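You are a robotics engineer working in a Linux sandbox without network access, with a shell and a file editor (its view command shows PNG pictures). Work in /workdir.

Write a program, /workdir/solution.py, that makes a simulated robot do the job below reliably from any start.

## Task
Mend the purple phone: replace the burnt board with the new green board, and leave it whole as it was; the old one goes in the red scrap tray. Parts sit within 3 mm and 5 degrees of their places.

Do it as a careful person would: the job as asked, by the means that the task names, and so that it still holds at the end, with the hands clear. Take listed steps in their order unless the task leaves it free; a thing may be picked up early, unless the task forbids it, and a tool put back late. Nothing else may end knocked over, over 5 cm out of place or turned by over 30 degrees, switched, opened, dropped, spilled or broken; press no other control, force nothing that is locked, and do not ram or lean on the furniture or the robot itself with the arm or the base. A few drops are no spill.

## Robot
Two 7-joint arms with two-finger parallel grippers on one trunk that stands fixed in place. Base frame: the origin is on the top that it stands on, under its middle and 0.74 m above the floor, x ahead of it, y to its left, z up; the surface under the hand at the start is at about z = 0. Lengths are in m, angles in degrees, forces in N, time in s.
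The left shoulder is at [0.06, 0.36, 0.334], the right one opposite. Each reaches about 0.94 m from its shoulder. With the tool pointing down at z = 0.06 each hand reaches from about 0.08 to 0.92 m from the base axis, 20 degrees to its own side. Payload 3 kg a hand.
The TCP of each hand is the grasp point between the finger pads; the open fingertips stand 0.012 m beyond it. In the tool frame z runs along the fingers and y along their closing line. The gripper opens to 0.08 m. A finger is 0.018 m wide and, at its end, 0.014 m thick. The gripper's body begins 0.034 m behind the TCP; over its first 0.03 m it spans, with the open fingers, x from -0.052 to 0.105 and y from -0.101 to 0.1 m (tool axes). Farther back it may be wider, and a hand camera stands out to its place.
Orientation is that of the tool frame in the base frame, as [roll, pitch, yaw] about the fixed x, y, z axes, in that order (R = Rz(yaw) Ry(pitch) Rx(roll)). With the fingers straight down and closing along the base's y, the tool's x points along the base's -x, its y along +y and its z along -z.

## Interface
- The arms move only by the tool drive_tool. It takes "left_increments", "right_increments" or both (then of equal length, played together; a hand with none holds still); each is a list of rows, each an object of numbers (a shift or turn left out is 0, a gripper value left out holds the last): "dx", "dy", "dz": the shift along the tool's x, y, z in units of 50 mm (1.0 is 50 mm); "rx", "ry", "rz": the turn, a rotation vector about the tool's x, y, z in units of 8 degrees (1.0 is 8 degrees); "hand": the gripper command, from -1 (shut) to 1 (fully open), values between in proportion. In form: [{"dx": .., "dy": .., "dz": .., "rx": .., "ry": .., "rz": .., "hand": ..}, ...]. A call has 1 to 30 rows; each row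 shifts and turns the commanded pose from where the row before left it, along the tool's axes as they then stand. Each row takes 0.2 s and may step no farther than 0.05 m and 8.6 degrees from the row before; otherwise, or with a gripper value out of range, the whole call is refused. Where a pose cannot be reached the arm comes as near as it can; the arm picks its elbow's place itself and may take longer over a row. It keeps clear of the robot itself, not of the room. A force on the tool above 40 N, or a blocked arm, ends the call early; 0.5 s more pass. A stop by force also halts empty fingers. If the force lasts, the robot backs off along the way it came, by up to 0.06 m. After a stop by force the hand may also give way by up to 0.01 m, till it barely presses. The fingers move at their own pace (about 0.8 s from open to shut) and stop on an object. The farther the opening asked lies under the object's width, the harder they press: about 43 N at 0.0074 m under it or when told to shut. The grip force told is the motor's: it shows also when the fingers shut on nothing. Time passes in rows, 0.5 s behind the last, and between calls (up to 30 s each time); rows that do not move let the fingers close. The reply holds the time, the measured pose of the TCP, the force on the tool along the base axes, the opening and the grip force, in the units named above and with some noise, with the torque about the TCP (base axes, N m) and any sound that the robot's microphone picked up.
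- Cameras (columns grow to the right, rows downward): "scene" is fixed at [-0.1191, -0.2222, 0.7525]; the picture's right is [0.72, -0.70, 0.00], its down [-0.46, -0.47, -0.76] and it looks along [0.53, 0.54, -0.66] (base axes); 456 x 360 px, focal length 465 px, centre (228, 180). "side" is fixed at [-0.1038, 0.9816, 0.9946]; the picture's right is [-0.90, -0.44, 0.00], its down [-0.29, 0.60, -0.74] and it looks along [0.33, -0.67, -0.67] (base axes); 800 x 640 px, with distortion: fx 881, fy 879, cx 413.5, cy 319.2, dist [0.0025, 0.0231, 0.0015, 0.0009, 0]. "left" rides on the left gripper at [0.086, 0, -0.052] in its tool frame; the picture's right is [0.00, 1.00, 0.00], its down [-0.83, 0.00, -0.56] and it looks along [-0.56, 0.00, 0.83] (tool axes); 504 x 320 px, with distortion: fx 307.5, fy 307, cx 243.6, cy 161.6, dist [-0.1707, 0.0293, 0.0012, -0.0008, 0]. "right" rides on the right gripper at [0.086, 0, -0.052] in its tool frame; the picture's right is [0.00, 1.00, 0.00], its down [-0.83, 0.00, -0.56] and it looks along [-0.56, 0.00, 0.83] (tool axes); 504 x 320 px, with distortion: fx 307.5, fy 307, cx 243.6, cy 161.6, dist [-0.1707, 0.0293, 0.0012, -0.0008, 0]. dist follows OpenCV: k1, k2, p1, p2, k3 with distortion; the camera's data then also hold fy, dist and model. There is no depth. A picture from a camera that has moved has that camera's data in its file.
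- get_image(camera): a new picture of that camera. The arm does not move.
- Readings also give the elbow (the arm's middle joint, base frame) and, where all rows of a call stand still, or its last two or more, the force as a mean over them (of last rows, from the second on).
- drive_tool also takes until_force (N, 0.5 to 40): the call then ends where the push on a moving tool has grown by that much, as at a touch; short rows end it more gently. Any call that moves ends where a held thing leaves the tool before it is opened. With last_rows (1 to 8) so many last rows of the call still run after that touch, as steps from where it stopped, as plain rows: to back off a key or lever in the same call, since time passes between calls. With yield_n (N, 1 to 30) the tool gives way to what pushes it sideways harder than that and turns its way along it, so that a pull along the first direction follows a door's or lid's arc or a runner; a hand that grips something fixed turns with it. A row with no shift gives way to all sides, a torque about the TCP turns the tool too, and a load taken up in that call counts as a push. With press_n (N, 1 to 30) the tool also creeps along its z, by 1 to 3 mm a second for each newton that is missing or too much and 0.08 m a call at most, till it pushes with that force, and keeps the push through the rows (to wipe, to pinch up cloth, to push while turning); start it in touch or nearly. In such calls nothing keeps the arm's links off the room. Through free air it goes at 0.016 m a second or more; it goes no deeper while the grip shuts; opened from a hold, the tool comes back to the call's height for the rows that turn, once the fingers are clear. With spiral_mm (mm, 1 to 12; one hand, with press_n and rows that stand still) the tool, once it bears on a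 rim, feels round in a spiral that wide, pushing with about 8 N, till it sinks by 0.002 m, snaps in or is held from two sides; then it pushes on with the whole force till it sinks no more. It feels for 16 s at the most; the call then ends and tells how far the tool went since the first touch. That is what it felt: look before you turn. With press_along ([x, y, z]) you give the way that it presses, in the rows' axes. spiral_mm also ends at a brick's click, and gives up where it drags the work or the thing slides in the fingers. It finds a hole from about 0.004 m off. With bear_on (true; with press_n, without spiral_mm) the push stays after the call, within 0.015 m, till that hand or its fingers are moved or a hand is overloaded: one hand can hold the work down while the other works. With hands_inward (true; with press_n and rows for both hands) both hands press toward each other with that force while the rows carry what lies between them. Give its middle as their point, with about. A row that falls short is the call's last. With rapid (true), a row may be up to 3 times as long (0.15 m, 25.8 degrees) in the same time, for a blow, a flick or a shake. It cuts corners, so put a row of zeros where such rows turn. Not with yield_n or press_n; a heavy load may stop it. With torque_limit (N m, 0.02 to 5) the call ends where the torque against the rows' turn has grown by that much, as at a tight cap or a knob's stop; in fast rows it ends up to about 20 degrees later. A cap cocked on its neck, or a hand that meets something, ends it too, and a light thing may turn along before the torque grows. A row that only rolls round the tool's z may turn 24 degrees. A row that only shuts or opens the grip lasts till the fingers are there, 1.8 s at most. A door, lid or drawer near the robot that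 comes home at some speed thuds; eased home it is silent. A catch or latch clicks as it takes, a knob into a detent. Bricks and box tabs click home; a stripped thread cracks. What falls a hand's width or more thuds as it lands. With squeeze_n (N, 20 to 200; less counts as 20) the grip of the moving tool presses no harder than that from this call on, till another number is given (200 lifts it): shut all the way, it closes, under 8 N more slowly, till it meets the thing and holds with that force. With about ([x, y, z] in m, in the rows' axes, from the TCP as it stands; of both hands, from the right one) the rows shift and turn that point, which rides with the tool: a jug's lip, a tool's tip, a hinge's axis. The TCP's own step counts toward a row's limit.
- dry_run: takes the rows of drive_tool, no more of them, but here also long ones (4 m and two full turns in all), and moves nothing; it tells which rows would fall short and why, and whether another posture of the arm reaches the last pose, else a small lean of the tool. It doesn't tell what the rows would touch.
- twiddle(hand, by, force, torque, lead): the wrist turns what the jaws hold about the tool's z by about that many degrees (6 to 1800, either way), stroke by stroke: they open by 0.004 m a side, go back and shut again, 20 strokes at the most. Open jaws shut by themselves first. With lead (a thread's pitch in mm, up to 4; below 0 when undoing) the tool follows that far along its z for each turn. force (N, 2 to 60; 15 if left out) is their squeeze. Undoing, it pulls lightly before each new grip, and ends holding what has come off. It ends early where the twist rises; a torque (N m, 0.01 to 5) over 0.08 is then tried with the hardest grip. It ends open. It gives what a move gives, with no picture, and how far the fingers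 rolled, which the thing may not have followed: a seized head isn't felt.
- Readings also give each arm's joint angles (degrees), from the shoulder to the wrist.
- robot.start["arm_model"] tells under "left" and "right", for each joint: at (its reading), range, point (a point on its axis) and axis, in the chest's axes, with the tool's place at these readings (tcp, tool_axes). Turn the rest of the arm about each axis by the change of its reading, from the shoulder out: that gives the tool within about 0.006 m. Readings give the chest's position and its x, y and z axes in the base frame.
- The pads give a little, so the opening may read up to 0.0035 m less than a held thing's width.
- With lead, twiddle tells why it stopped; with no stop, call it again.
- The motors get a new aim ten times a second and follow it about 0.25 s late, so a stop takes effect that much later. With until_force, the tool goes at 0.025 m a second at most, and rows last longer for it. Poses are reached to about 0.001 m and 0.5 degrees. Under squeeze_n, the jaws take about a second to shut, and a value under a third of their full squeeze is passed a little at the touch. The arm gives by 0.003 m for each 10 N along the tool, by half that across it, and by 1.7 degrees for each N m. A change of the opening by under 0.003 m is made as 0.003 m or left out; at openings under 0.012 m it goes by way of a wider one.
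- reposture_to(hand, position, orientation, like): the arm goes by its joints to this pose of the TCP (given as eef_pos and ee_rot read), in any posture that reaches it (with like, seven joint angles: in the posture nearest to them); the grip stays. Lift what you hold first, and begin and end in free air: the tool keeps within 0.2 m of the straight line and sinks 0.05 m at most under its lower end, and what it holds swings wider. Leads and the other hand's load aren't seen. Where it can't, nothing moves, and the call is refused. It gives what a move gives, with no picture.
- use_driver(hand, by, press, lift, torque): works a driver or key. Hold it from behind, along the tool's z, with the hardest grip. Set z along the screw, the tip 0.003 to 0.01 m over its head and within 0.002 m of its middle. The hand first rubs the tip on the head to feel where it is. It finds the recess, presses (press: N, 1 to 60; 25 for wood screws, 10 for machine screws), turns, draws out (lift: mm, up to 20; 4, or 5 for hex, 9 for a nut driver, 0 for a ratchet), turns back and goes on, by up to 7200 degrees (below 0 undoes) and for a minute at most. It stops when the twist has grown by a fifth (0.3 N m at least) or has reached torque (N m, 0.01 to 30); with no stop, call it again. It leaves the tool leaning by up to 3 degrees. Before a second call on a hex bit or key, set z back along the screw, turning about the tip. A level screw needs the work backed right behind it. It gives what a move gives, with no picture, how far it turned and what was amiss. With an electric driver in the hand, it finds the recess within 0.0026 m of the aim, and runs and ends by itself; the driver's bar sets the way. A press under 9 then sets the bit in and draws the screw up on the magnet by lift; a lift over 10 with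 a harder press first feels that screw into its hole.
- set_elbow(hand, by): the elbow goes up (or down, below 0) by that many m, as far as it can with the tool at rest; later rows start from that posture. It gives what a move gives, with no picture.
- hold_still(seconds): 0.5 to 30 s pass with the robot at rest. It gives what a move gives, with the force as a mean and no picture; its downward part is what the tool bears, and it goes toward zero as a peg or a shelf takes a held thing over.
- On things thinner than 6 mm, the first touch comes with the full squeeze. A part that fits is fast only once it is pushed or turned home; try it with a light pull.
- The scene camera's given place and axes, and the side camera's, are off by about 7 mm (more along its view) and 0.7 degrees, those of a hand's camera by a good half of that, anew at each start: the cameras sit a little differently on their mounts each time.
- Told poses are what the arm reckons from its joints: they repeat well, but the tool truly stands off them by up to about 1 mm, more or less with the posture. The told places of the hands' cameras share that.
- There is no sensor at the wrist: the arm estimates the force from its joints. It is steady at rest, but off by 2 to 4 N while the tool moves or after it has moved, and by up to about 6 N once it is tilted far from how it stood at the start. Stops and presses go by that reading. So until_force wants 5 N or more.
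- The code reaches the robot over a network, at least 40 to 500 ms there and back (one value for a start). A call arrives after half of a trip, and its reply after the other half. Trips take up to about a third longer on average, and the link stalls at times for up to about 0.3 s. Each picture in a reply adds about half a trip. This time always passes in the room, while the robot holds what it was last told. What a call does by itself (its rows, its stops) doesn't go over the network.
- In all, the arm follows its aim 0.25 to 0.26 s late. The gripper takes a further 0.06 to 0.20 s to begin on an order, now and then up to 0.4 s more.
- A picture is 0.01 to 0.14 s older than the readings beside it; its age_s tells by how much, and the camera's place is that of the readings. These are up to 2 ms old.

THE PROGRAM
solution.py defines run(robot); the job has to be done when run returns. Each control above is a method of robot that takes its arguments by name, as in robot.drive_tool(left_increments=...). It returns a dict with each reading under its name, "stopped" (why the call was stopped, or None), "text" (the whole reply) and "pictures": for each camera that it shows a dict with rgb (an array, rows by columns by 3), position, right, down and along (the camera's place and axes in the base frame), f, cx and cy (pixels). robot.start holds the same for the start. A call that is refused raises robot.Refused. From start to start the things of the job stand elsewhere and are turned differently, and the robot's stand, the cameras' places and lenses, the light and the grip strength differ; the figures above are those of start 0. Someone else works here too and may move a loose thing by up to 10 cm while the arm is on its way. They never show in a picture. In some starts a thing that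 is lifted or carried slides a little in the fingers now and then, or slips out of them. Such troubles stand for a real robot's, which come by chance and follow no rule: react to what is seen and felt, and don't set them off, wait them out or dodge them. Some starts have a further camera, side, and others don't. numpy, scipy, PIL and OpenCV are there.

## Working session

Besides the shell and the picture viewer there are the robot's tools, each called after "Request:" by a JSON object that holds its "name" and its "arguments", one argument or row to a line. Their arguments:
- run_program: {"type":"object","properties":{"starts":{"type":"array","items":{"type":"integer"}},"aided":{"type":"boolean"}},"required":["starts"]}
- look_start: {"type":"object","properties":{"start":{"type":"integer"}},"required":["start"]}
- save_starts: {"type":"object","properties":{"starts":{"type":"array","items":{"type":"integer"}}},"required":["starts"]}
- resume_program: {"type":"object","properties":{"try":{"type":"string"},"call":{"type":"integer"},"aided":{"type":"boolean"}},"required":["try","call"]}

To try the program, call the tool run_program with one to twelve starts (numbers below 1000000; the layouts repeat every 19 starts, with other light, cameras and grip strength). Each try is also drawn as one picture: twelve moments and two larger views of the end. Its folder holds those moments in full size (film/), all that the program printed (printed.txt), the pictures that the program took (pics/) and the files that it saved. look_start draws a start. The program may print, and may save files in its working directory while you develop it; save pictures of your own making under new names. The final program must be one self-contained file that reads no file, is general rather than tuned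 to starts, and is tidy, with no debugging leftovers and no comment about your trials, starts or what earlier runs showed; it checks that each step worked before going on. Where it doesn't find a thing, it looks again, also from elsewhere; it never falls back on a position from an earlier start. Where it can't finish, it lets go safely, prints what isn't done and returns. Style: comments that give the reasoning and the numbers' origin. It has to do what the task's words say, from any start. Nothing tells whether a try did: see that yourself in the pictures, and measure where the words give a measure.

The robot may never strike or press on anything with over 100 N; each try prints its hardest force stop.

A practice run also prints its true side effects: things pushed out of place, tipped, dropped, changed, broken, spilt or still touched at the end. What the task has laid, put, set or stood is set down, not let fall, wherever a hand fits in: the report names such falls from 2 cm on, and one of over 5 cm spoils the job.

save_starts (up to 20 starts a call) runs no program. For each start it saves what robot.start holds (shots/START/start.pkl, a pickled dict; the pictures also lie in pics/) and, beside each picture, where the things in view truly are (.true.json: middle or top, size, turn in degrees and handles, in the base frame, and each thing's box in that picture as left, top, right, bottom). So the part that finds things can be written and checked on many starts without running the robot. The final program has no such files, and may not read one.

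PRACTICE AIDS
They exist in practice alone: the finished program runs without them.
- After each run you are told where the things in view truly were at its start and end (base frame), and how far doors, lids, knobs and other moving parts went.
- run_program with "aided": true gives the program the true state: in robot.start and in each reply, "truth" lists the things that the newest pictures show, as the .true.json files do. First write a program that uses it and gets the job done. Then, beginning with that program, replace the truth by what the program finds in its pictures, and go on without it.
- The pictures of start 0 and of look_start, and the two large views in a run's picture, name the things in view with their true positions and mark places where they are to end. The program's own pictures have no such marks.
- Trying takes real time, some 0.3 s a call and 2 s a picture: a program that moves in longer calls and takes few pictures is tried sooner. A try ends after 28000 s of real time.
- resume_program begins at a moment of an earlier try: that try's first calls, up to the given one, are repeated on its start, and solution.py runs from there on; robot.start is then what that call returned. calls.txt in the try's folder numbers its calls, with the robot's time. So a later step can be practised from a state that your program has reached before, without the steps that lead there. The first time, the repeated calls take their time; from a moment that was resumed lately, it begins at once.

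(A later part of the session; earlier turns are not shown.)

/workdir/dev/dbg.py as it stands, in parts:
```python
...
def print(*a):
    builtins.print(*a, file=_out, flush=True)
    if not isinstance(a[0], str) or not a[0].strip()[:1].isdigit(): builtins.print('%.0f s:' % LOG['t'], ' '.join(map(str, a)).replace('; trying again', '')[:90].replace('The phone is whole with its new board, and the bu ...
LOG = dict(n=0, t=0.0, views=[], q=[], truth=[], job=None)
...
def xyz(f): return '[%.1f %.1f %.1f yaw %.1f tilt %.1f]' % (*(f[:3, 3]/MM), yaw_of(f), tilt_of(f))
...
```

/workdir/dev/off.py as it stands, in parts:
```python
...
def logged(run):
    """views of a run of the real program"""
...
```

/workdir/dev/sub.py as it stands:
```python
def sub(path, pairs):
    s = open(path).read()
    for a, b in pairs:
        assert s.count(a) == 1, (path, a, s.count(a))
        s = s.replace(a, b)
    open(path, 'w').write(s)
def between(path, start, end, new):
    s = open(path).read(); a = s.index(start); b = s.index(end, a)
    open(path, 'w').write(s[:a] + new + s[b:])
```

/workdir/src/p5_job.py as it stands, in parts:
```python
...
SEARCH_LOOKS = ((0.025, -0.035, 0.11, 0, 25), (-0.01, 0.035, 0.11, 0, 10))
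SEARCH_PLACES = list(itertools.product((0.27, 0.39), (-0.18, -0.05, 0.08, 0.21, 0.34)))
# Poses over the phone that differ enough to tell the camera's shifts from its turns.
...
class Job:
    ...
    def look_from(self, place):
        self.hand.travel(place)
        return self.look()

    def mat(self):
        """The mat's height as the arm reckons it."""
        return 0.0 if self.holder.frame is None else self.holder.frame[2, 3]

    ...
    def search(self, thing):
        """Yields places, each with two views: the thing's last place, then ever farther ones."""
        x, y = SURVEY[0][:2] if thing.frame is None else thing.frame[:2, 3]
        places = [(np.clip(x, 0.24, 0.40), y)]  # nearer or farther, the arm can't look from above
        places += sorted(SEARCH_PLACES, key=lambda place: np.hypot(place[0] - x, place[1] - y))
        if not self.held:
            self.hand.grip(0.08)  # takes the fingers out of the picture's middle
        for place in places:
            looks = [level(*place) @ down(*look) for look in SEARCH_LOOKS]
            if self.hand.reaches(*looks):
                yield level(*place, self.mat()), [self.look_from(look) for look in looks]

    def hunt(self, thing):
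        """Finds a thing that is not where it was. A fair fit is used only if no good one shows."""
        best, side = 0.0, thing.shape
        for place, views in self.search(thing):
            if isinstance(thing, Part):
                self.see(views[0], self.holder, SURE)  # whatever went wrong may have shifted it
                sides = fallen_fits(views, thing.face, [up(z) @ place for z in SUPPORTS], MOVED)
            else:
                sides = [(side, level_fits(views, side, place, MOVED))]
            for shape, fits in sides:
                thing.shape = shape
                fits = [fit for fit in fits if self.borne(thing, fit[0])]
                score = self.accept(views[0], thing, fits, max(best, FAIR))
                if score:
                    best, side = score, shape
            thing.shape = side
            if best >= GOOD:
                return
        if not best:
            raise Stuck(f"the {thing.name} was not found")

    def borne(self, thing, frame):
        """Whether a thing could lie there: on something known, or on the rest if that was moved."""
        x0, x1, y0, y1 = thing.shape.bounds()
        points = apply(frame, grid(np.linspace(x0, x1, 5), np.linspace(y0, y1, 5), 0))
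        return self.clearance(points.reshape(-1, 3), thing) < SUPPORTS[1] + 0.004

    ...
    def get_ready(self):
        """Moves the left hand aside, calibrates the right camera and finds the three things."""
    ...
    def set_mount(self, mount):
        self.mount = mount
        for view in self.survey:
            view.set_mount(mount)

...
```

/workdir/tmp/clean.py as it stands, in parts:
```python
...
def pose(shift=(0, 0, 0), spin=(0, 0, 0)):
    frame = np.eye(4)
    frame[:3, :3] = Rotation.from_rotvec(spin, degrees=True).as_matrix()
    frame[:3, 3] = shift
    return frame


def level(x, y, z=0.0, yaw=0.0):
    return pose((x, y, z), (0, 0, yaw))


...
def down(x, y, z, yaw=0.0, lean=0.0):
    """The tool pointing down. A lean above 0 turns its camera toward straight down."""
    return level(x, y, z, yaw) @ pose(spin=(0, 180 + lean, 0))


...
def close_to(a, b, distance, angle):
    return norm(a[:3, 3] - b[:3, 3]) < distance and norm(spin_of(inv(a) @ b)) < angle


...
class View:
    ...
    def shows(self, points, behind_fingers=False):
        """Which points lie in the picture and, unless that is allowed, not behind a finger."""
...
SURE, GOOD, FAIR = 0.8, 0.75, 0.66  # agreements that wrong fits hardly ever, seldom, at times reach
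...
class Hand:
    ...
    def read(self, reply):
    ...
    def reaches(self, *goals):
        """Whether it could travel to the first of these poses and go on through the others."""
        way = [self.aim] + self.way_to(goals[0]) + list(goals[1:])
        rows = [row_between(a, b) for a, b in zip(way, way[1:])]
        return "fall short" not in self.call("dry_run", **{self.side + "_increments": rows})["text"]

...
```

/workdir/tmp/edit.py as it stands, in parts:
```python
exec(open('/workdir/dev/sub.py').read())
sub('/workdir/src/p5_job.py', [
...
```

```bash
cd /workdir; sed -n 381,710p src/p5_job.py; cat dev/dbg.py; cat dev/l2.sh dev/show.py dev/off.py
```

```text
        raise Stuck(f"the {part.name} is out of reach")

    def drag(self, part, touch):
        """Slides a part that leaves the fingers no room into the open, under their shut tips."""
        hand = self.hand
        target = self.tray.frame if self.over_tray(part) else self.free_spot(part, touch[:2, 3])
        way = (target - touch)[:2, 3]
        way *= min(1, 0.04 / (norm(way) + MM))
        hand.grip(0.0)
        hand.lower(touch, 0.008)
        rest = hand.force
        for _ in range(8):  # in strokes that keep the push at 8 N, as a leaning part sinks
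            push = (hand.force - rest)[2]
            hand.move(level(*way / 8, (push - 8) * 0.3 * MM) @ hand.aim, step=0.0015, trust=0)
        self.rise(HOVER)

    def pull(self, part, catches):
        """Pulls a part out of its catch. While that holds, the arm stays short of its aim.

        The holder's near end lifts at 14 N, and a catch may take a little more. Short tugs, ever
        harder, then add the holder's inertia to its weight: the aim is taken back within 0.2 s,
        long before the arm is there.
        """
        hand, start = self.hand, self.hand.aim
        self.holder.shape = draw_holder()  # the cover is no guide to it any more
        try:
            for tug in (0, 0.04, 0.05, 0.07, 0.09):
                if tug:
                    hand.drive([{"dz": -tug / 0.05}, {"dz": (tug + 0.002) / 0.05}], rapid=True)
                    hand.aim = up(-0.002) @ hand.aim
                hand.move(up(0.01) @ start, step=0.001, trust=0)
                if hand.aim[2, 3] - hand.tool[2, 3] < 0.003 and hand.force[2] > -8:
                    part.seated = False
                    return
            hand.move(up(0.001) @ start, step=0.001, trust=0)
            raise Trouble("it did not come off")
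        finally:
            part.seated &= hand.open_catches <= catches  # it may pop and then leave the fingers

    # ----- putting a part down

    def carry(self, frame):
        """Carries the held part low to over that frame, and looks how it sits by then."""
        goal = at_height(frame, self.mat() + CARRY) @ inv(self.hold)
        self.hand.travel(self.raised(goal, CARRY), step=0.02)
        view = self.look()
        self.measure_hold(view)
        return view

    def release(self, room):
        """Opens to room more than the held part's width, and rises."""
        hand, part, width = self.hand, self.held, self.hand.gap + MM
        part.frame, self.held = hand.tool @ self.hold, None
        hand.grip(width + 0.006)  # the first step frees it without a jerk
        if room > 0.006:
            hand.grip(width + room)
        hand.aim = hand.tool
        self.rise(HOVER)

    def set_down(self, frame, room):
        """Lowers the held part till it touches at that frame, lets go, and sees where it lies."""
        part = self.held
        self.hand.lower(frame @ inv(self.hold), 0.005)
        self.release(room)
        part.frame = frame
        self.sight(self.look(), part)

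    def free_spot(self, part, wish, reach=0.02):
        """The bare mat nearest to the place wished for that has room for the part and the fingers.

        reach is how far it has to stay from the leaflet's foot, for the hand's sake.
        """
        empty = np.ones_like(self.bare)
        for other in self.placed():
            x, y, _ = np.moveaxis(apply(inv(other.frame), self.plan), -1, 0)
            for x0, x1, y0, y1, _ in other.shape.blocks if other is not part else ():
                empty[(x0 < x) & (x < x1) & (y0 < y) & (y < y1)] = 0
        free = self.plan[..., 0] < self.leaflet - reach - 0.015
        free &= norm(self.plan[..., :2] - SHOULDERS[1], axis=-1) > 0.26  # the left arm's base
        x0, x1, _, y1 = part.shape.bounds()
        # An open finger stands out by 0.022 m.
        for area, margins in ((self.bare, (0.005, 0.005)), (empty, (0.024, 0.03))):
            cells = 2 * (np.add((max(-x0, x1), y1), margins) // CELL).astype(int) + 1
            free &= cv2.erode(area, np.ones(cells, np.uint8), borderValue=0) > 0
        if not free.any():
            raise Stuck(f"there is no room on the mat for the {part.name}")
        spots = self.plan[free]
        return level(*spots[np.argmin(norm(spots[:, :2] - wish, axis=1) + 10 * cramp(spots))])

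    def lay_aside(self, part):
        turn = level(0, 0, 0, 45 * wrist_at_limit(inv(self.hold)))
        x, _, z = apply(turn @ inv(self.hold), hand_points(0.06, 0.02)).T
        wish = part.spot + (0, self.holder.frame[1, 3])
        spot = self.free_spot(part, wish, np.max(x - z / SLOPE)) @ turn
        self.carry(spot)
        self.set_down(spot, 0.012)

    def scrap(self, part):
        """Lays the part in the tray, with the fingers closing along the tray's length."""
        tray = self.tray
        for _ in range(4):
            expected = tray.frame
            place = self.place_in_tray()
            self.sight(self.carry(place), tray)
            if close_to(expected, tray.frame, 0.008, 10):
                self.set_down(self.place_in_tray(), 0.006)
                break
        if self.held or not self.in_tray(part):
            raise Trouble("it is not in the tray")

    def place_in_tray(self):
        """The tray's floor is 4 mm up, and a board's middle lies 7 mm ahead of its origin."""
        places = [self.tray.frame @ level(0, 0, 0.004, turn) @ level(-0.007, 0)
                  for turn in (0, 180)]
        for place in sorted(places, key=lambda place: abs(yaw_of(place @ inv(self.hold)))):
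            goal = place @ inv(self.hold)
            if self.hand.reaches(up(CARRY - 0.004) @ goal, goal):
                return place
        raise Trouble("the tray is out of reach")

    def in_tray(self, part):
        """Whether a board that was just seen lies on the tray's floor."""
        if self.over_tray(part):
            self.sight(self.look(), self.tray)  # it may have been moved meanwhile
        flat = part.frame[2, 3] < self.mat() + 0.008 and tilt_of(part.frame) < 12
        return flat and self.over_tray(part)

    def over_tray(self, part):
        x0, x1, y0, y1 = self.tray.shape.bounds()
        x, y, _ = apply(inv(self.tray.frame) @ part.frame, part.middle())
        return x0 < x < x1 and y0 < y < y1

    # ----- turning over a part that has fallen on its face

    def turn_over(self, part):
        """Passes the held part to the left hand, which lays it on the mat the other way up."""
        right, left = self.hand, self.helper
        spot = self.free_spot(part, part.frame[:2, 3], 0.06)
        try:
            goal = spot @ self.hand_over(part)
            part.shape, part.frame = part.face, spot
            right.settle(*PARKED)
            left.held_gap = left.gap
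            left.move(at_height(goal, MEETING[2]))
            left.move(up(CARRY) @ goal, step=0.02)
            left.lower(goal, 0.002)
            left.held_gap = 0.0
        finally:
            left.let_go()
            left.move(left.aim @ up(-0.1))
            left.settle(*PARKED)
            right.settle(*READY)

    def hand_over(self, part):
        """Returns the left hand's grasp, in the frame that the part has once it lies face up.

        The hands point at each other. The left fingers close crosswise to the right ones or, on a
        part too long for that, beside them. They end 3 mm beyond it, to hold even a thin edge.
        """
        right, left = self.hand, self.helper
        x0, x1, y0, y1 = part.face.bounds()
        turn = 90 * round(yaw_of(inv(self.hold)) / 90)
        width, x, yaw = y1 - y0 if turn % 180 else x1 - x0, (x0 + x1) / 2, -turn - 90
        if width > 0.07:
            taken = inv(self.hold)[0, 3]
            width, x, yaw = y1 - y0, taken - np.copysign(0.025, taken), -turn
        grasp = down(x, 0, TIP - 0.003, yaw)
        left.settle(*PARKED)
        left.grip(width + 0.015)
        right.travel(down(*MEETING))
        right.move(pose(MEETING, (90, 0, 0)) @ level(0, 0, 0, -turn) @ inv(self.hold))
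        self.measure_hold(self.look())
        goal = part.frame @ pose((0, 0, part.face.blocks[0][4]), (180, 0, 0)) @ grasp
        for place in (down(MEETING[0], 0.3, 0.34, -45), goal @ up(-0.1), goal @ up(-0.02)):
            left.move(place)
        if not left.move(goal, step=0.003, until_force=8):
            left.grip(width - 0.02, squeeze_n=GRIP)
        if abs(left.gap - width) > 0.004:
            raise Trouble(f"the left fingers closed to {left.gap / MM:.0f} mm")
        self.held = None
        right.grip(right.gap + 0.012)
        right.move(right.aim @ up(-0.1))
        return grasp

    # ----- putting a part in

    def insert(self, part):
        """Lines the held part up with its seat, lowers it in and presses it home."""
        hand = self.hand
        if not any(other.seated for other in self.parts):
            hand.open_catches = self.empty_seats(part) + 1  # whatever was heard so far
        # A seat leaves about 0.5 mm of play, so a part that meets a rim is tried a little aside.
        for x, y in ((0, 0), (-0.7, 0), (0.7, 0), (0, -0.7), (0, 0.7)):
            if not self.line_up(part):
                break
            goal = self.seat(part) @ level(x * MM, y * MM) @ inv(self.hold)
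            hand.move(up(0.008) @ goal, step=0.004, trust=0.8)
            hand.lower(goal, 0.002)
            if hand.tool[2, 3] - goal[2, 3] < 0.0035:  # the rims are 4.7 mm high and more
                hand.press(24, self.empty_seats(part))  # any harder, it would slide in the fingers
            if abs(hand.tool[2, 3] - goal[2, 3]) < 0.0035:  # any lower, the seat is not under it
                self.release(0.012)
                self.press_home(part)
                return
        self.lay_aside(part)
        raise Trouble("it has to be gripped anew")

    def line_up(self, part):
        """Brings the held part to 9 mm over its seat. Returns False if it is not held well enough.

        Part and holder are measured in the same picture, so the camera's errors cancel.
        """
        hand = self.hand
        if self.held_well():
            self.sight(self.carry(self.seat(part)), self.holder)
        if not self.held_well():
            return False
        hand.travel(up(0.013) @ self.seat(part) @ inv(self.hold), step=0.02)
        for _ in range(3):
            hand.move(up(0.009) @ self.seat(part) @ inv(self.hold), step=0.004, trust=0.8)
            view = self.look()
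            self.measure_hold(view)
            if not self.see(view, self.holder):
                raise Trouble("the phone is not where it was")
            lined_up = close_to(part.frame, up(0.009) @ self.seat(part), 0.002, 1.5)
            if lined_up or not self.held_well():
                break
        return self.held_well()

    def held_well(self):
        """With another grasp, the fingers might meet the phone before the part is in."""
        return self.hold_seen and close_to(inv(self.hold), self.held.grasp, 0.004, 4)

    def empty_seats(self, part):
        """The catches that are to stay open once this part is in."""
        return sum(not other.seated for other in self.covering + [self.new] if other is not part)

    def press_home(self, part):
        """Checks a part that was put in, and presses it with shut fingers till it has snapped."""
        hand = self.hand
        for presses in range(4):
            view = self.look()
            self.sight(view, self.holder)
            part.frame = self.seat(part)
            if not self.see(view, part) or not close_to(part.frame, self.seat(part), 0.003, 3):
                raise Trouble("it does not lie in its seat")
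            if hand.open_catches <= self.empty_seats(part):
                part.seated = True
                return
            if presses < 3:
                hand.grip(0.0)
                top = self.seat(part) @ down(0, 0, part.shape.blocks[0][4] + TIP)
                hand.travel(up(0.009) @ top)
                hand.lower(top, 0.006)
                hand.press(30, self.empty_seats(part))
                hand.rise(hand.tool[2, 3] + 0.016)
                hand.aim = hand.tool
                hand.grip(0.07)
                hand.travel(self.above(top))
        raise Trouble("it was not heard to snap in")

    # ----- the whole job

    def shift(self, part, put):
        """Takes a part and puts it somewhere. After a trouble it goes on from where the part is."""
        for attempt in range(7):
            try:
                if self.held is None:
                    if self.hand.joints[2] < -20:  # the elbow has swung over to the left
                        self.hand.settle(*READY)
                    if attempt and not part.seated:
                        self.hunt(part)
                        if part is self.old and self.in_tray(part):
                            return  # it has fallen where it belongs
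                    self.take(part)
                if part.shape is part.face or part is self.old:
                    put(part)
                    return
                self.turn_over(part)
            except (Trouble, self.robot.Refused) as trouble:
                print(f"{part.name}: {trouble}; trying again")
                self.back_off()
        raise Stuck(f"the {part.name} could not be handled")

    def back_off(self):
        """Rises after a trouble. A part stays in the fingers unless its catch may hold it too."""
        hand, part = self.hand, self.held
        if part:
            part.frame = hand.tool @ self.hold
            if not hand.held_gap and not part.seated:  # it has fallen
                part.frame = level(*part.frame[:2, 3], self.mat(), yaw_of(part.frame))
        if not part or not hand.held_gap or self.in_seat(part):
            self.held = None
            hand.grip(hand.gap + 0.006)
        self.rise(HOVER)

    def steps(self):
        """Off in the reverse of the leaflet's order, and on again in its order."""
        steps = [("find the phone, the tray and the new board", self.get_ready)]
        steps += [(f"take off the {part.name}", partial(self.shift, part, self.lay_aside))
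                  for part in self.covering]
        steps += [("scrap the burnt board", partial(self.shift, self.old, self.scrap))]
        steps += [(f"put in the {part.name}", partial(self.shift, part, self.insert))
                  for part in [self.new] + self.covering[::-1]]
        return steps


def run(robot):
    job = Job(robot)
    steps = job.steps()
    try:
        while steps:
            steps[0][1]()
            steps.pop(0)
    except (Stuck, Trouble, robot.Refused) as reason:
        print(f"Stopped: {reason}. Not done: {'; '.join(name for name, _ in steps)}.")
    else:
        print("The phone is whole with its new board, and the burnt one is in the scrap tray.")
    try:
        job.hand.let_go()
        job.hand.rise(0.2)
    except (Trouble, robot.Refused) as reason:
        print(f"The hand could not be taken away: {reason}.")


# ======================= dev logging (not part of the final program)
import pickle, time, traceback
np.set_printoptions(precision=1, suppress=True, linewidth=200)
import builtins
_out = open('log.txt', 'w')
def print(*a):
    builtins.print(*a, file=_out, flush=True)
    if not isinstance(a[0], str) or not a[0].strip()[:1].isdigit(): builtins.print('%.0f s:' % LOG['t'], ' '.join(map(str, a)).replace('; trying again', '')[:90].replace('The phone is whole with its new board, and the burnt one is in the scrap tray.', 'OK'))
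LOG = dict(n=0, t=0.0, views=[], q=[], truth=[], job=None)
def six(f): return np.r_[f[:3, 3]/MM, spin_of(f)]
def xyz(f): return '[%.1f %.1f %.1f yaw %.1f tilt %.1f]' % (*(f[:3, 3]/MM), yaw_of(f), tilt_of(f))
def say(*a): print('%6.1f' % LOG['t'], *a)
_call = Hand.call
def call(self, control, **kw):
    r = _call(self, control, **kw)
    LOG['t'] = r.get('time', LOG['t'])
    if self.side == 'right' and control != 'dry_run' and 'right_joint angles' in r:
        who = [f.name for f in traceback.extract_stack()[:-1] if f.name in dir(Job) + ['lower', 'press'] and f.name not in ('shift', 'wrapped', 'call')]
        LOG['q'].append((LOG['t'], control, who, self.tool, r['right_joint angles'], len(kw.get('right_increments', ())), r['stopped']))
    if 'truth' in r and control == 'get_image': LOG['truth'] = r['truth']
    for l in r['text'].split('\n'):
        if l.startswith('heard'): say('   ', l, '-> open', self.open_catches)
    if r['stopped'] and 'limit' in r['stopped']: print('LIMIT', [f.name for f in traceback.extract_stack() if f.name in dir(Job)][-2:])
    if r['stopped']: say('    stop:', r['stopped'][:90], xyz(self.tool), 'F', self.force, 'gap', self.gap)
    if control == 'dry_run' and 'short' in r['text']: say('    dry:', r['text'][:200])
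    return r
Hand.call = call
_look = Job.look
def look(self):
    v = _look(self); LOG['n'] += 1; v.n = LOG['n']; LOG['job'] = self
    who = [f.name for f in traceback.extract_stack()[:-1] if f.name in dir(Job) and f.name not in ('look_from', 'shift', 'wrapped', 'look')]
    LOG['views'].append(dict(n=v.n, who=who, tool=v.tool, gap=v.gap, mount=self.mount, truth=LOG['truth'], held=self.held and self.held.name, hold=self.hold,
                             lens={k: x for k, x in v.lens.items() if k != 'rgb'}, fits=[]))
    return v
Job.look = look
TRUE = {'back cover': 'purple', 'aerial': 'aerial', 'battery': 'silver battery', 'speaker': 'speaker', 'burnt board': 'burnt', 'new board': 'new green', 'scrap tray': 'red scrap', 'phone': 'clamped'}
_accept = Job.accept
def accept(self, view, thing, fits, least):
    before = thing.frame
    s = _accept(self, view, thing, fits, least)
    rec = LOG['views'][view.n-1]
    best = max(fits, key=score_of) if fits else (None, 0)
    rec['fits'].append((thing.name, before, thing.frame if s else best[0], s, best[1]))
    tr = [(t['centre'], t['yaw']+90, t['tilt']) for t in rec['truth'] if TRUE[thing.name] in t['name']]
    kind = 'search' if len(fits) > 2 else 'see'
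    say('  #%d %s %s %s %.2f' % (view.n, '/'.join(rec['who']), kind, thing.name + ('(U)' if thing.shape is not getattr(thing, 'face', thing.shape) else ''), s or -best[1]), xyz(thing.frame if s else best[0]) if fits else '',
        'd', six(inv(before) @ thing.frame) if s and before is not None else '', *(['T', tr[0]] if tr else []))
    return s
Job.accept = accept
_press = Hand.press
def press(self, limit, catches):
    log = []; z0 = self.tool[2, 3]; f0 = self.force; mv = self.move
    def move(*a, **k):
        r = mv(*a, **k); log.append('%.1f:%s' % ((self.tool[2, 3]-z0)/MM, np.round(self.force-f0).astype(int).tolist())); return r
    self.move = move
    try: _press(self, limit, catches)
    finally:
        del self.move; say('    press', limit, 'from z %.1f' % (z0/MM), ' '.join(log))
Hand.press = press
def announce(name):
    f = getattr(Job, name)
    def wrapped(self, *a):
        if name != 'release': say(name.upper(), *[getattr(x, 'name', '') for x in a])
        else: say('    release at', xyz(self.hand.tool), 'part-seat', six(inv(self.seat(self.held)) @ self.hand.tool @ self.hold), 'hold', six(self.hold @ self.held.grasp))
        r = f(self, *a)
        if name == 'take': say('    gap %.1f' % (self.hand.gap/MM), 'hold', six(inv(self.hold) @ inv(a[0].grasp)), 'F', self.hand.force)
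        if name == 'map_mat': say('    leaflet %.3f' % self.leaflet)
        if name == 'calibrate': say('    mount', six(inv(self.told_mount) @ self.mount), xyz(self.holder.frame))
        return r
    setattr(Job, name, wrapped)
for name in ('take', 'insert', 'scrap', 'lay_aside', 'hunt', 'release', 'calibrate', 'drag', 'map_mat', 'turn_over'): announce(name)
_choose = Job.choose_grasp
def choose(self, part):
    g, room = _choose(self, part); T = part.frame @ g
    if not (close_to(g, part.grasp, 1e-4, 0.1) or close_to(g, part.pull, 1e-4, 0.1)):
        say('    grasp', g[:3, 3]/MM, 'turn %.0f rel tilt %.0f' % (yaw_of(g), tilt_of(g)), 'tool', xyz(T), 'room', room, 'bite %.1f' % part.bite(g))
    return g, room
Job.choose_grasp = choose
_run = run
def run(robot):
    try: _run(robot)
    finally: pickle.dump(LOG['views'], open('views.pkl', 'wb')); pickle.dump(LOG['q'], open('q.pkl', 'wb'))
#!/bin/sh
# l2.sh run from to [width]: log between two times, without failed search fits
awk -v a=$2 -v b=$3 '{t=$1+0; if (t>0) T=t} T>=a && T<=b' /workdir/runs/$1/log.txt | grep -vE "search [a-z ]* -0\.|see phone (1.00|0.9)" | sed 's/stopped in row [0-9]* (right hand): //; s/the force on the tool changed by as much as was asked; the/touch/; s/take\/approach\/measure//; s/take\/approach//; s/ d \[[^]]*\]//; s/  */ /g' | uniq | cut -c1-${4:-165}
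# show.py scale cols run:n[,n..] ...  -> tmp/a.png with the last fit of each thing drawn
exec(open('/workdir/dev/off.py').read())
scale=float(sys.argv[1]); ims=[]
for a in sys.argv[3:]:
    run,ns=a.split(':'); V=logged(run)
    for n in ns.split(','):
        v=V[int(n)]; im=canvas(v,scale)
        for name,fr in {f[0]:f[2] for f in v.rec['fits']}.items():
            if fr is not None: overlay(v,SHAPES[KEY[name]],fr,scale,im)
        cv2.putText(im,'%s #%s %s'%(run,n,'/'.join(v.rec['who'])),(5,18),0,0.6,(0,255,255),2); ims.append(im)
cv2.imwrite('/workdir/tmp/a.png',tile(ims,int(sys.argv[2])))
"""offline helpers on top of the solution's vision code"""
import sys, pickle, glob, time, os
for p in ('p1_frames', 'p2_shapes', 'p3_vision'): exec(open('/workdir/src/%s.py' % p).read())
np.set_printoptions(precision=2, suppress=True, linewidth=200)
RUNS = ['012_start1', '012_start16'] + ['015_start%d' % i for i in (3, 5, 7, 10, 11, 18, 19, 23)]
X = pickle.load(open('/workdir/tmp/mount1.pkl', 'rb'))
def six(f): return np.r_[f[:3, 3]/MM, spin_of(f)]
def F(run, tag): return sorted(glob.glob('/workdir/runs/%s/*%s.pkl' % (run, tag)))
_off = {}
def offset(run):
    if run not in _off:
        r = pickle.load(open(F(run, 'fingers')[-1], 'rb')); q = r['reading']
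        T = pose(q['right_eef_pos'], Rotation.from_euler('xyz', q['right_ee_rot'], degrees=True).as_rotvec(degrees=True))
        _off[run] = inv(T) @ camera_frame(r['pictures']['right'])
    return _off[run]
def views(run, tag):
    out = []
    for f in F(run, tag):
        r = pickle.load(open(f, 'rb')); p = r['pictures']['right']
        v = View(p, camera_frame(p) @ inv(offset(run)), r['reading']['right_finger_gap'], offset(run) @ nudge(X[run][:6]))
        v.truth = r.get('truth', []); v.name = run+'/'+os.path.basename(f)[:-4]; out.append(v)
    return out
NAME = dict(cover='purple', aerial='aerial', battery='silver battery', speaker='speaker', old='burnt', new='new green', tray='red scrap', holder='clamped', phone='clamped')
SHAPES = dict(cover=draw_cover(), aerial=draw_aerial(), battery=draw_battery(), speaker=draw_speaker(), old=draw_board('brown', 'gold', 'black'), new=draw_board('green', 'silver', 'silver'), tray=draw_tray(), holder=draw_holder(), phone=draw_phone())
def true_frame(v, k):
    for t in v.truth:
        if NAME[k] in t['name']:
            return level(*t['centre'][:2], max(t['foot_top_z'][0], 0), t['yaw']+90) @ level({'old': -0.007, 'new': -0.007, 'holder': -0.004, 'phone': -0.004}.get(k, 0), 0)
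def canvas(v, scale=3, gamma=0.7):
    return cv2.resize((255*(v.rgb/np.percentile(v.rgb, 99.7)).clip(0, 1)**gamma).astype(np.uint8)[:, :, ::-1].copy(), None, fx=scale, fy=scale, interpolation=cv2.INTER_CUBIC)
def overlay(v, shape, M, scale=2, im=None):
    if im is None: im = canvas(v, scale)
    m = Match(v, shape, M, 2)
    for p, g, i in zip(v.project(apply(M, m.points)), m.agrees, m.seen):
        if i: cv2.circle(im, tuple(np.round((p+0.5)*scale*4-2).astype(int)), 6, (0, 255, 0) if g else (0, 0, 255), -1, cv2.LINE_AA, 2)
    return im
def tile(ims, cols):
    H = max(i.shape[0] for i in ims); W = max(i.shape[1] for i in ims)
    ims = [cv2.copyMakeBorder(i, 0, H-i.shape[0], 0, W-i.shape[1], 0) for i in ims]
    while len(ims) % cols: ims.append(np.zeros_like(ims[0]))
    return np.vstack([np.hstack(ims[i:i+cols]) for i in range(0, len(ims), cols)])
def logged(run):
    """views of a run of the real program"""
    recs = pickle.load(open('/workdir/runs/%s/views.pkl' % run, 'rb'))
    files = sorted(glob.glob('/workdir/runs/%s/pics/*_right.png' % run), key=lambda f: int(os.path.basename(f).split('_')[0]))[1:]
    out = {}
    for r, f in zip(recs, files):
        v = View(dict(r['lens'], rgb=cv2.imread(f)[:, :, ::-1]), r['tool'], r['gap'], r['mount']); v.rec = r; v.truth = r['truth']; v.file = f; v.mount = r['mount']
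        out[r['n']] = v
    assert len(recs) == len(files), (len(recs), len(files))
    return out
KEY = {'back cover': 'cover', 'aerial': 'aerial', 'battery': 'battery', 'speaker': 'speaker', 'burnt board': 'old', 'new board': 'new', 'scrap tray': 'tray', 'phone': 'holder'}
```

```bash
cd /workdir; dev/l2.sh 050_start16 425 520 200; echo; dev/l2.sh 050_start2 385 430 200
```

```text
 431.6 #45 hunt/search see speaker 0.00 d 
 431.6 #45 hunt/search search speaker(U) 0.82 [268.2 -18.6 0.0 yaw 30.7 tilt 0.0]
 431.6 TAKE speaker
 448.4 #47 see speaker(U) 1.00 [268.2 -19.2 -0.0 yaw 30.4 tilt 0.0]
 455.1 #48 see speaker(U) -0.09 [266.4 -22.2 -0.0 yaw 30.4 tilt 0.0] d 
speaker: the fingers closed to 28 mm; trying again
 459.7 HUNT speaker
 466.0 #49 hunt/search see speaker 0.00 d 
 466.0 #49 hunt/search search speaker(U) -0.61 [205.2 91.3 34.1 yaw 0.8 tilt 0.0] d 
 480.3 #51 hunt/search see speaker 0.00 d 
 480.3 #51 hunt/search search speaker(U) -0.52 [172.9 -12.5 0.1 yaw 28.8 tilt 0.0] d 
 495.1 #53 hunt/search see phone 0.81 [274.9 99.9 0.2 yaw 0.0 tilt 0.1]
 495.1 #53 hunt/search see speaker 0.00 d 
 495.1 #53 hunt/search search speaker(U) -0.52 [208.2 98.4 34.0 yaw 0.0 tilt 0.0] d 
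 511.3 #55 hunt/search see speaker 0.00 d 
 511.3 #55 hunt/search search speaker(U) -0.65 [492.6 -30.4 0.2 yaw 86.0 tilt 0.0] d 

 399.0 #43 see speaker(U) 1.00 [269.4 30.2 -0.3 yaw -3.1 tilt 0.0]
 405.4 #44 see speaker(U) -0.23 [273.9 31.5 -0.3 yaw -4.1 tilt 0.0] d T ([0.216, 0.028, 0.002], 179.0, 180)
speaker: the fingers closed to 28 mm; trying again
 410.2 HUNT speaker
 415.2 #45 hunt/search see speaker 0.00 d T ([0.216, 0.028, 0.002], 179.0, 180)
 415.2 #45 hunt/search search speaker(U) 0.82 [215.6 28.0 -0.5 yaw -0.8 tilt 0.0] T ([0.216, 0.028, 0.002], 179.0, 180)
 415.2 TAKE speaker
```

```bash
cd /workdir; python dev/show.py 1.6 2 050_start16:47,48,49,50,51,52; dev/l2.sh 050_start16 520 900 200 | head -50
```

```text
 526.9 #57 hunt/search see speaker 0.00 d 
 526.9 #57 hunt/search search speaker(U) -0.55 [383.8 0.5 13.3 yaw -89.8 tilt 0.0] d 
 545.7 #59 hunt/search see speaker 0.00 d 
 545.7 #59 hunt/search search speaker(U) -0.39 [289.3 -330.3 0.2 yaw -34.9 tilt 0.0] d 
 562.2 #61 hunt/search see speaker 0.68 [327.1 -291.4 11.8 yaw 0.9 tilt 49.6]
 562.2 #61 hunt/search search speaker(U) -0.54 [325.4 -297.9 0.1 yaw -0.5 tilt 0.0] d 
 579.0 #63 hunt/search see speaker 0.00 d 
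 579.0 #63 hunt/search search speaker(U) -0.57 [208.9 103.1 34.2 yaw 0.0 tilt 0.0] d 
 593.7 #65 hunt/search see speaker 0.00 d 
 593.7 #65 hunt/search search speaker(U) -0.53 [479.4 320.8 0.0 yaw -1.0 tilt 0.0] d 
 593.7 dry: right hand would fall short: row 2 (row 2: the arm would meet the other arm; short by 0.01 m and 2.0 degrees; no clear posture reaches the last pose from here; it does with the tool turned
 593.7 dry: right hand would fall short: row 2 (row 2: the arm is stretched; short by 0.03 m and 6.0 degrees; no clear posture reaches the last pose from here; it does with the tool turned by [30.0, 0
 593.7 TAKE speaker
 593.7 dry: right hand would fall short: row 1, 2, 3 (row 1: the arm would meet the robot's body; short by 0.023 m and 1.0 degrees; another posture of the arm reaches the last pose)
 593.7 dry: right hand would fall short: row 5 (row 5: the arm would meet the robot's body; short by 0.005 m and 1.0 degrees; another posture of the arm reaches the last pose)
 593.7 dry: right hand would fall short: row 5, 6, 7 (row 5: the arm would meet the robot's body; short by 0.056 m and 9.0 degrees; no clear posture reaches the last pose from here; it does with the t
 593.7 grasp [12.2 -1.3 15.8] turn -4 rel tilt 50 tool [323.1 -291.2 31.5 yaw -0.0 tilt 0.0] room 0 bite 0.0
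 615.4 #67 see speaker -0.29 [324.5 -290.8 8.7 yaw 0.8 tilt 49.6] d 
 615.4 HUNT speaker
 621.6 #68 /sight/hunt/search see speaker 0.00 d 
 621.6 #68 /sight/hunt/search search speaker(U) 0.76 [263.4 -392.3 0.0 yaw -90.2 tilt 0.0]
 621.6 grasp [-0. 6.8 15.8] turn 90 rel tilt 25 tool [270.3 -392.3 15.8 yaw -0.2 tilt 25.0] room 0.015 bite 3.7
 639.2 #70 see speaker(U) 0.86 [265.1 -390.3 0.0 yaw -90.4 tilt 0.0]
 639.2 grasp [-0. 6.8 15.8] turn 90 rel tilt 25 tool [272.0 -390.3 15.8 yaw -0.4 tilt 25.0] room 0.015 bite 3.7
 644.6 stop: touch [274.7 -390.5 21.9 yaw -0.7 tilt 25.0] F [-1.4 0.1 1. ] gap 0.0245
 644.6 #71 see speaker(U) 0.80 [264.5 -390.8 0.0 yaw -90.1 tilt 0.0]
speaker: the fingers did not get round it; trying again
 647.8 HUNT speaker
 649.0 dry: right hand would fall short: row 3 (row 3: the arm would meet the robot's body; short by 0.03 m and 6.0 degrees; another posture of the arm reaches the last pose)
 654.0 #72 hunt/search see speaker 0.00 d 
 654.0 #72 hunt/search search speaker(U) -0.47 [204.4 -266.2 13.5 yaw 85.5 tilt 0.0] d 
 669.8 #74 hunt/search see speaker 0.72 [328.0 -293.9 14.7 yaw -0.1 tilt 61.5]
 669.8 #74 hunt/search search speaker(U) -0.65 [325.5 -297.8 -0.1 yaw 0.2 tilt 0.0] d 
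 684.4 #76 hunt/search see speaker 0.00 d 
 684.4 #76 hunt/search search speaker(U) -0.52 [365.4 -17.7 0.1 yaw -1.3 tilt 0.0] d 
 697.9 #78 hunt/search see speaker 0.00 d 
 697.9 #78 hunt/search search speaker(U) -0.68 [493.1 -30.0 0.1 yaw 86.0 tilt 0.0] d 
 710.3 #80 hunt/search see phone 0.88 [275.3 100.0 0.3 yaw 0.1 tilt 0.1]
 710.3 #80 hunt/search see speaker 0.00 d 
 710.3 #80 hunt/search search speaker(U) -0.37 [208.4 98.1 33.8 yaw 0.6 tilt 0.0] d 
 724.5 #82 hunt/search see speaker 0.00 d 
 724.5 #82 hunt/search search speaker(U) -0.54 [417.0 -18.2 0.4 yaw -0.6 tilt 0.0] d 
 724.5 dry: right hand would fall short: row 2 (row 2: the arm would meet the other arm; short by 0.019 m and 4.0 degrees; another posture of the arm reaches the last pose)
 739.1 #84 hunt/search see speaker 0.00 d 
 739.1 #84 hunt/search search speaker(U) -0.61 [344.7 103.3 34.3 yaw -0.1 tilt 0.0] d 
 739.1 dry: right hand would fall short: row 2 (row 2: the arm would meet the other arm; short by 0.067 m and 13.0 degrees; no clear posture reaches the last pose from here; it does with the tool turn
 739.1 dry: right hand would fall short: row 2 (row 2: joint 3 at its end (1 is at the shoulder); short by 0.031 m and 6.0 degrees; no clear posture reaches the last pose from here; it does with the t
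 739.1 TAKE speaker
 739.1 dry: right hand would fall short: row 5, 6, 7 (row 5: the arm would meet the robot's body; short by 0.111 m and 18.0 degrees; no clear posture reaches the last pose from here; it does with the 
 739.1 grasp [1.2 0.1 6. ] turn 2 rel tilt 61 tool [323.3 -294.0 18.6 yaw 0.0 tilt 0.0] room 0 bite 0.0
```

View /workdir/tmp/a.png

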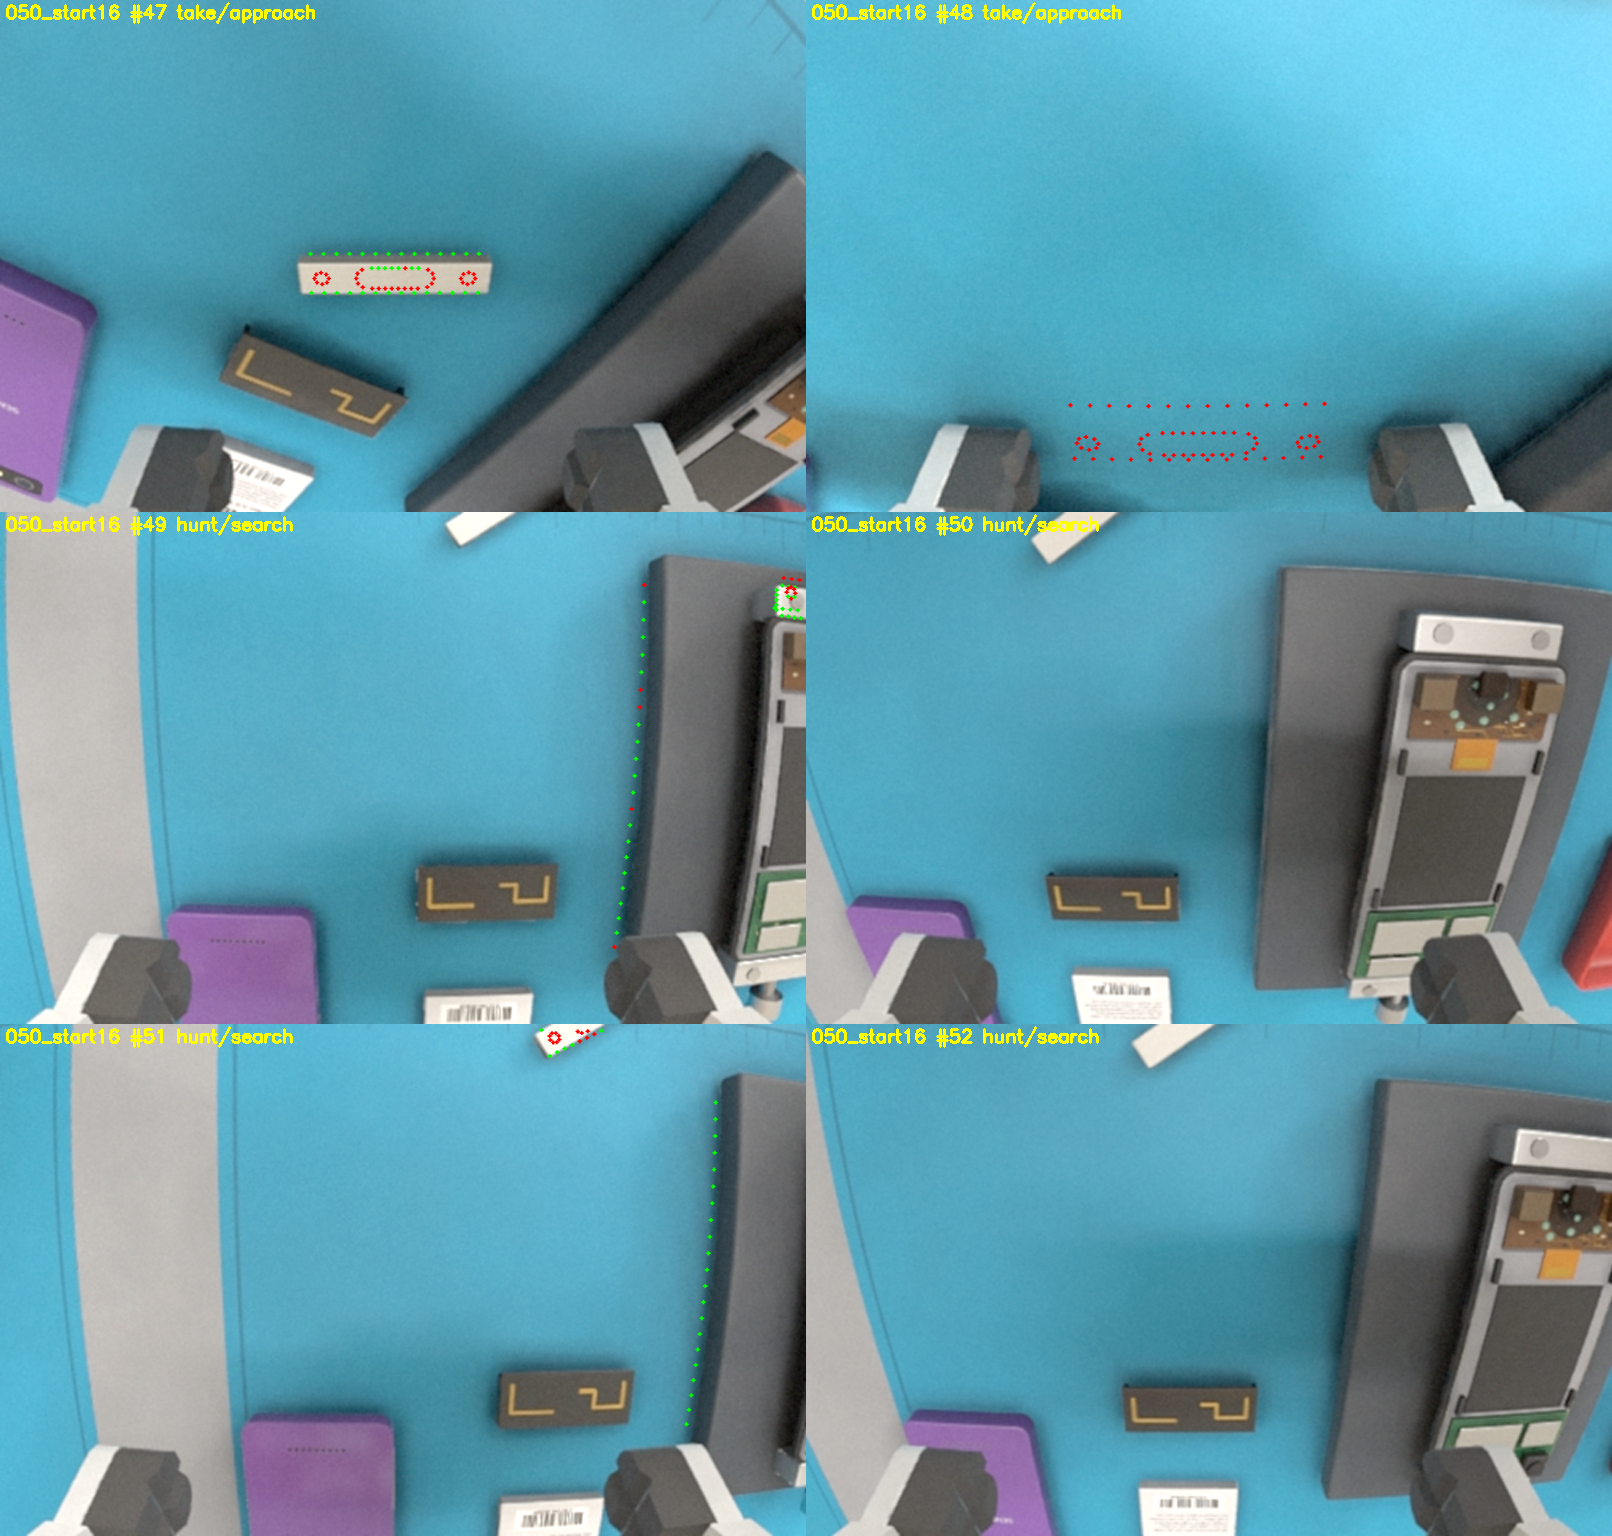

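```bash
cd /workdir; cat > dev/cov.py <<'EOF'
exec(open('/workdir/dev/off.py').read())
V=logged('050_start16')
v=V[49]
xs=np.arange(0.05,0.65,0.005); ys=np.arange(-0.3,0.3,0.005)
P=np.stack(np.broadcast_arrays(xs[:,None],ys,0.003),-1)
def cover(tool):
    v.tool=tool; v.gap=0.08; v.set_mount(v.mount); return v.shows(P)
for look in ((0.025, -0.035, 0.11, 0, 25), (-0.01, 0.035, 0.11, 0, 10),(0.025, -0.035, 0.11, 0, 45), (-0.01, 0.035, 0.11, 0, 30),(0.025, -0.035, 0.11, 0, 55), (-0.01, 0.035, 0.11, 0, 40)):
    c=cover(level(0.24,0)@down(*look))
    col=c[:,np.abs(ys)<0.002].ravel()
    print(look, 'x',xs[col].min().round(3),xs[col].max().round(3), 'y at x=.2',ys[c[30]].min().round(3),ys[c[30]].max().round(3), 'cam',v.camera[:3,3]*1000)
for n in (1,2,3):
    w=V[n]; c=w.shows(P); print('survey',n,xs[c.any(1)].min(),xs[c.any(1)].max())
EOF
python dev/cov.py; python dev/show.py 1.5 2 050_start16:1,2,3,61
```

```text
(0.025, -0.035, 0.11, 0, 25) x 0.15 0.34 y at x=.2 -0.185 0.13 cam [212.32 -36.77 179.04]
(-0.01, 0.035, 0.11, 0, 10) x 0.15 0.36 y at x=.2 -0.11 0.19 cam [161.24  33.23 163.05]
(0.025, -0.035, 0.11, 0, 45) x 0.085 0.295 y at x=.2 -0.205 0.15 cam [239.11 -36.77 192.89]
(-0.01, 0.035, 0.11, 0, 30) x 0.105 0.295 y at x=.2 -0.125 0.205 cam [183.54  33.23 183.37]
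(0.025, -0.035, 0.11, 0, 55) x 0.05 0.275 y at x=.2 -0.21 0.155 cam [253.89 -36.77 196.13]
(-0.01, 0.035, 0.11, 0, 40) x 0.07 0.27 y at x=.2 -0.13 0.21 cam [196.98  33.23 190.32]
survey 1 0.05 0.5199999999999998
survey 2 0.08499999999999999 0.4599999999999998
survey 3 0.13499999999999995 0.5199999999999998
```

View /workdir/tmp/a.png

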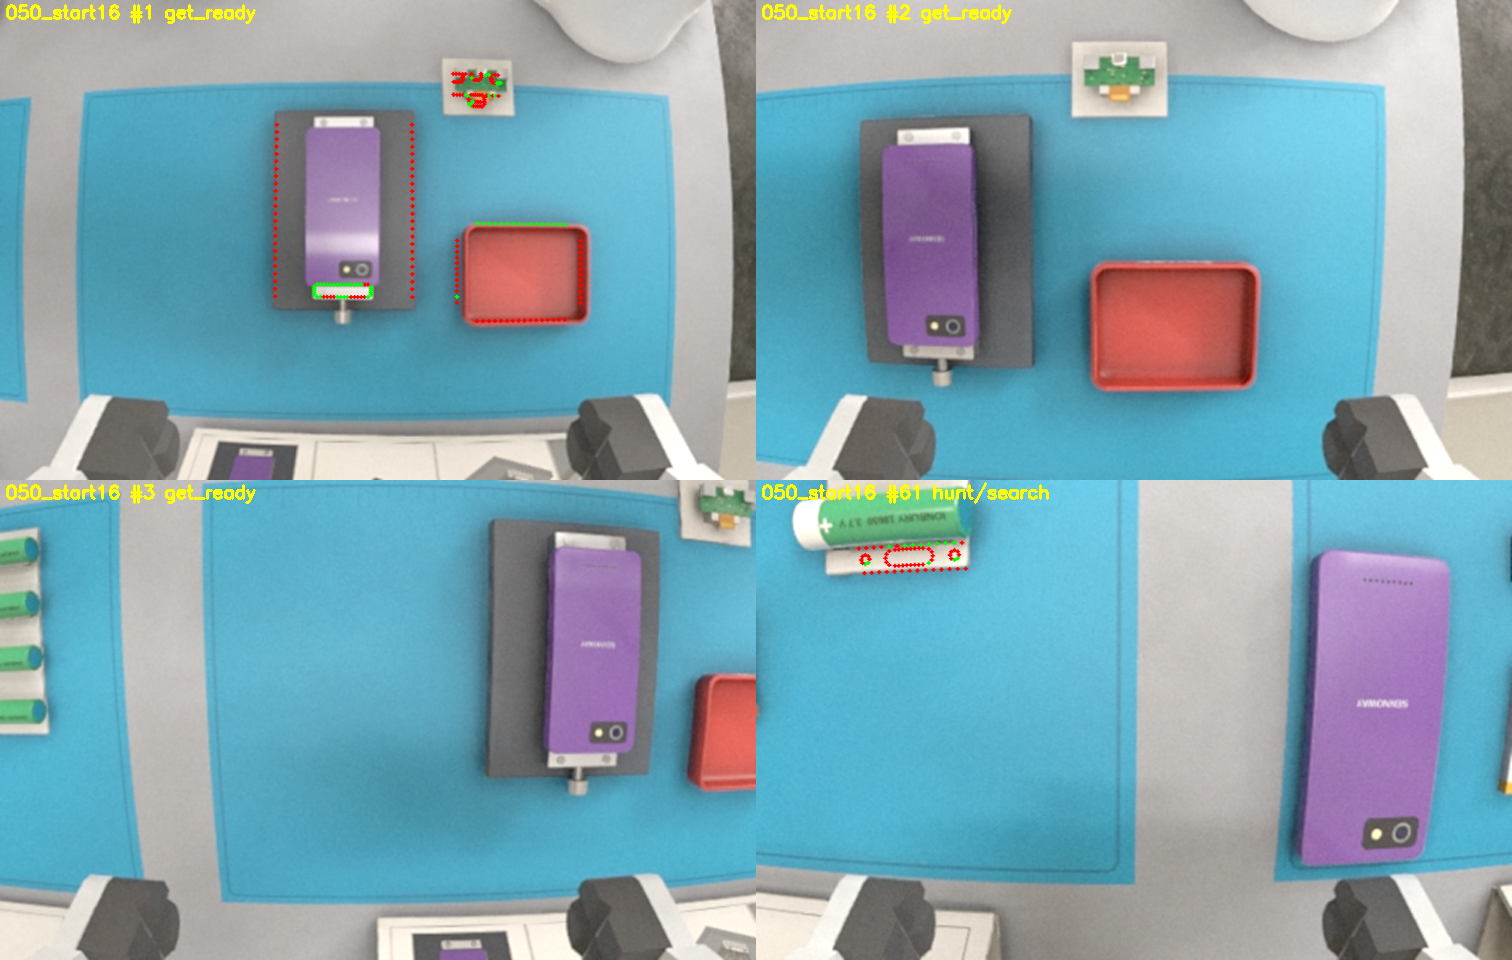

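```bash
cd /workdir; cat > tmp/e.py <<'EOF'
exec(open('/workdir/dev/sub.py').read())
sub('src/p5_job.py',[
("""SEARCH_PLACES = list(itertools.product((0.27, 0.39), (-0.18, -0.05, 0.08, 0.21, 0.34)))""",
 """SEARCH_PLACES = list(itertools.product((0.18, 0.29, 0.40), (-0.18, -0.05, 0.08, 0.21, 0.34)))"""),
("""        places = [(np.clip(x, 0.24, 0.40), y)]  # nearer or farther, the arm can't look from above
""","""        places = [(np.clip(x, 0.18, 0.40), y)]  # farther out, the hand would meet the leaflet
"""),
("""        for place in places:
            looks = [level(*place) @ down(*look) for look in SEARCH_LOOKS]
            if self.hand.reaches(*looks):
                yield level(*place, self.mat()), [self.look_from(look) for look in looks]
""","""        for x, y in places:
            back = max(0.24 - x, 0)  # the hand has no room nearer, but leaning looks 3 mm a degree
            looks = [level(x + back, y) @ down(*look) @ pose(spin=(0, back / 0.003, 0))
                     for look in SEARCH_LOOKS]
            if self.hand.reaches(*looks):
                yield level(x, y, self.mat()), [self.look_from(look) for look in looks]
"""),
("""        \"\"\"Finds a thing that is not where it was. A fair fit is used only if no good one shows.\"\"\"
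        best, side = 0.0, thing.shape
""","""        \"\"\"Finds a thing that is not where it was. A fair fit is used only if no good one shows.

        Farther off than a move and a bounce could take it, the fit has to be sure.
        \"\"\"
        best, side, last = 0.0, thing.shape, thing.frame
"""),
("""                fits = [fit for fit in fits if self.borne(thing, fit[0])]
""","""                fits = [(frame, score) for frame, score in fits if self.borne(thing, frame)
                        and (score >= SURE or last is None or close_to(frame, last, 0.2, 181))]
"""),
])
EOF
python tmp/e.py; cat > dev/srch.py <<'EOF'

def run(robot):
    job = Job(robot); job.get_ready()
    job.cover.frame = level(0.17, 0.0)
    for place, views in job.search(job.cover):
        print('place', xyz(place), np.array(job.hand.joints))
    pickle.dump(LOG['views'], open('views.pkl', 'wb'))
EOF
dev/build.sh dev/srch.py
```

```text
1529 tmp/clean.py
```

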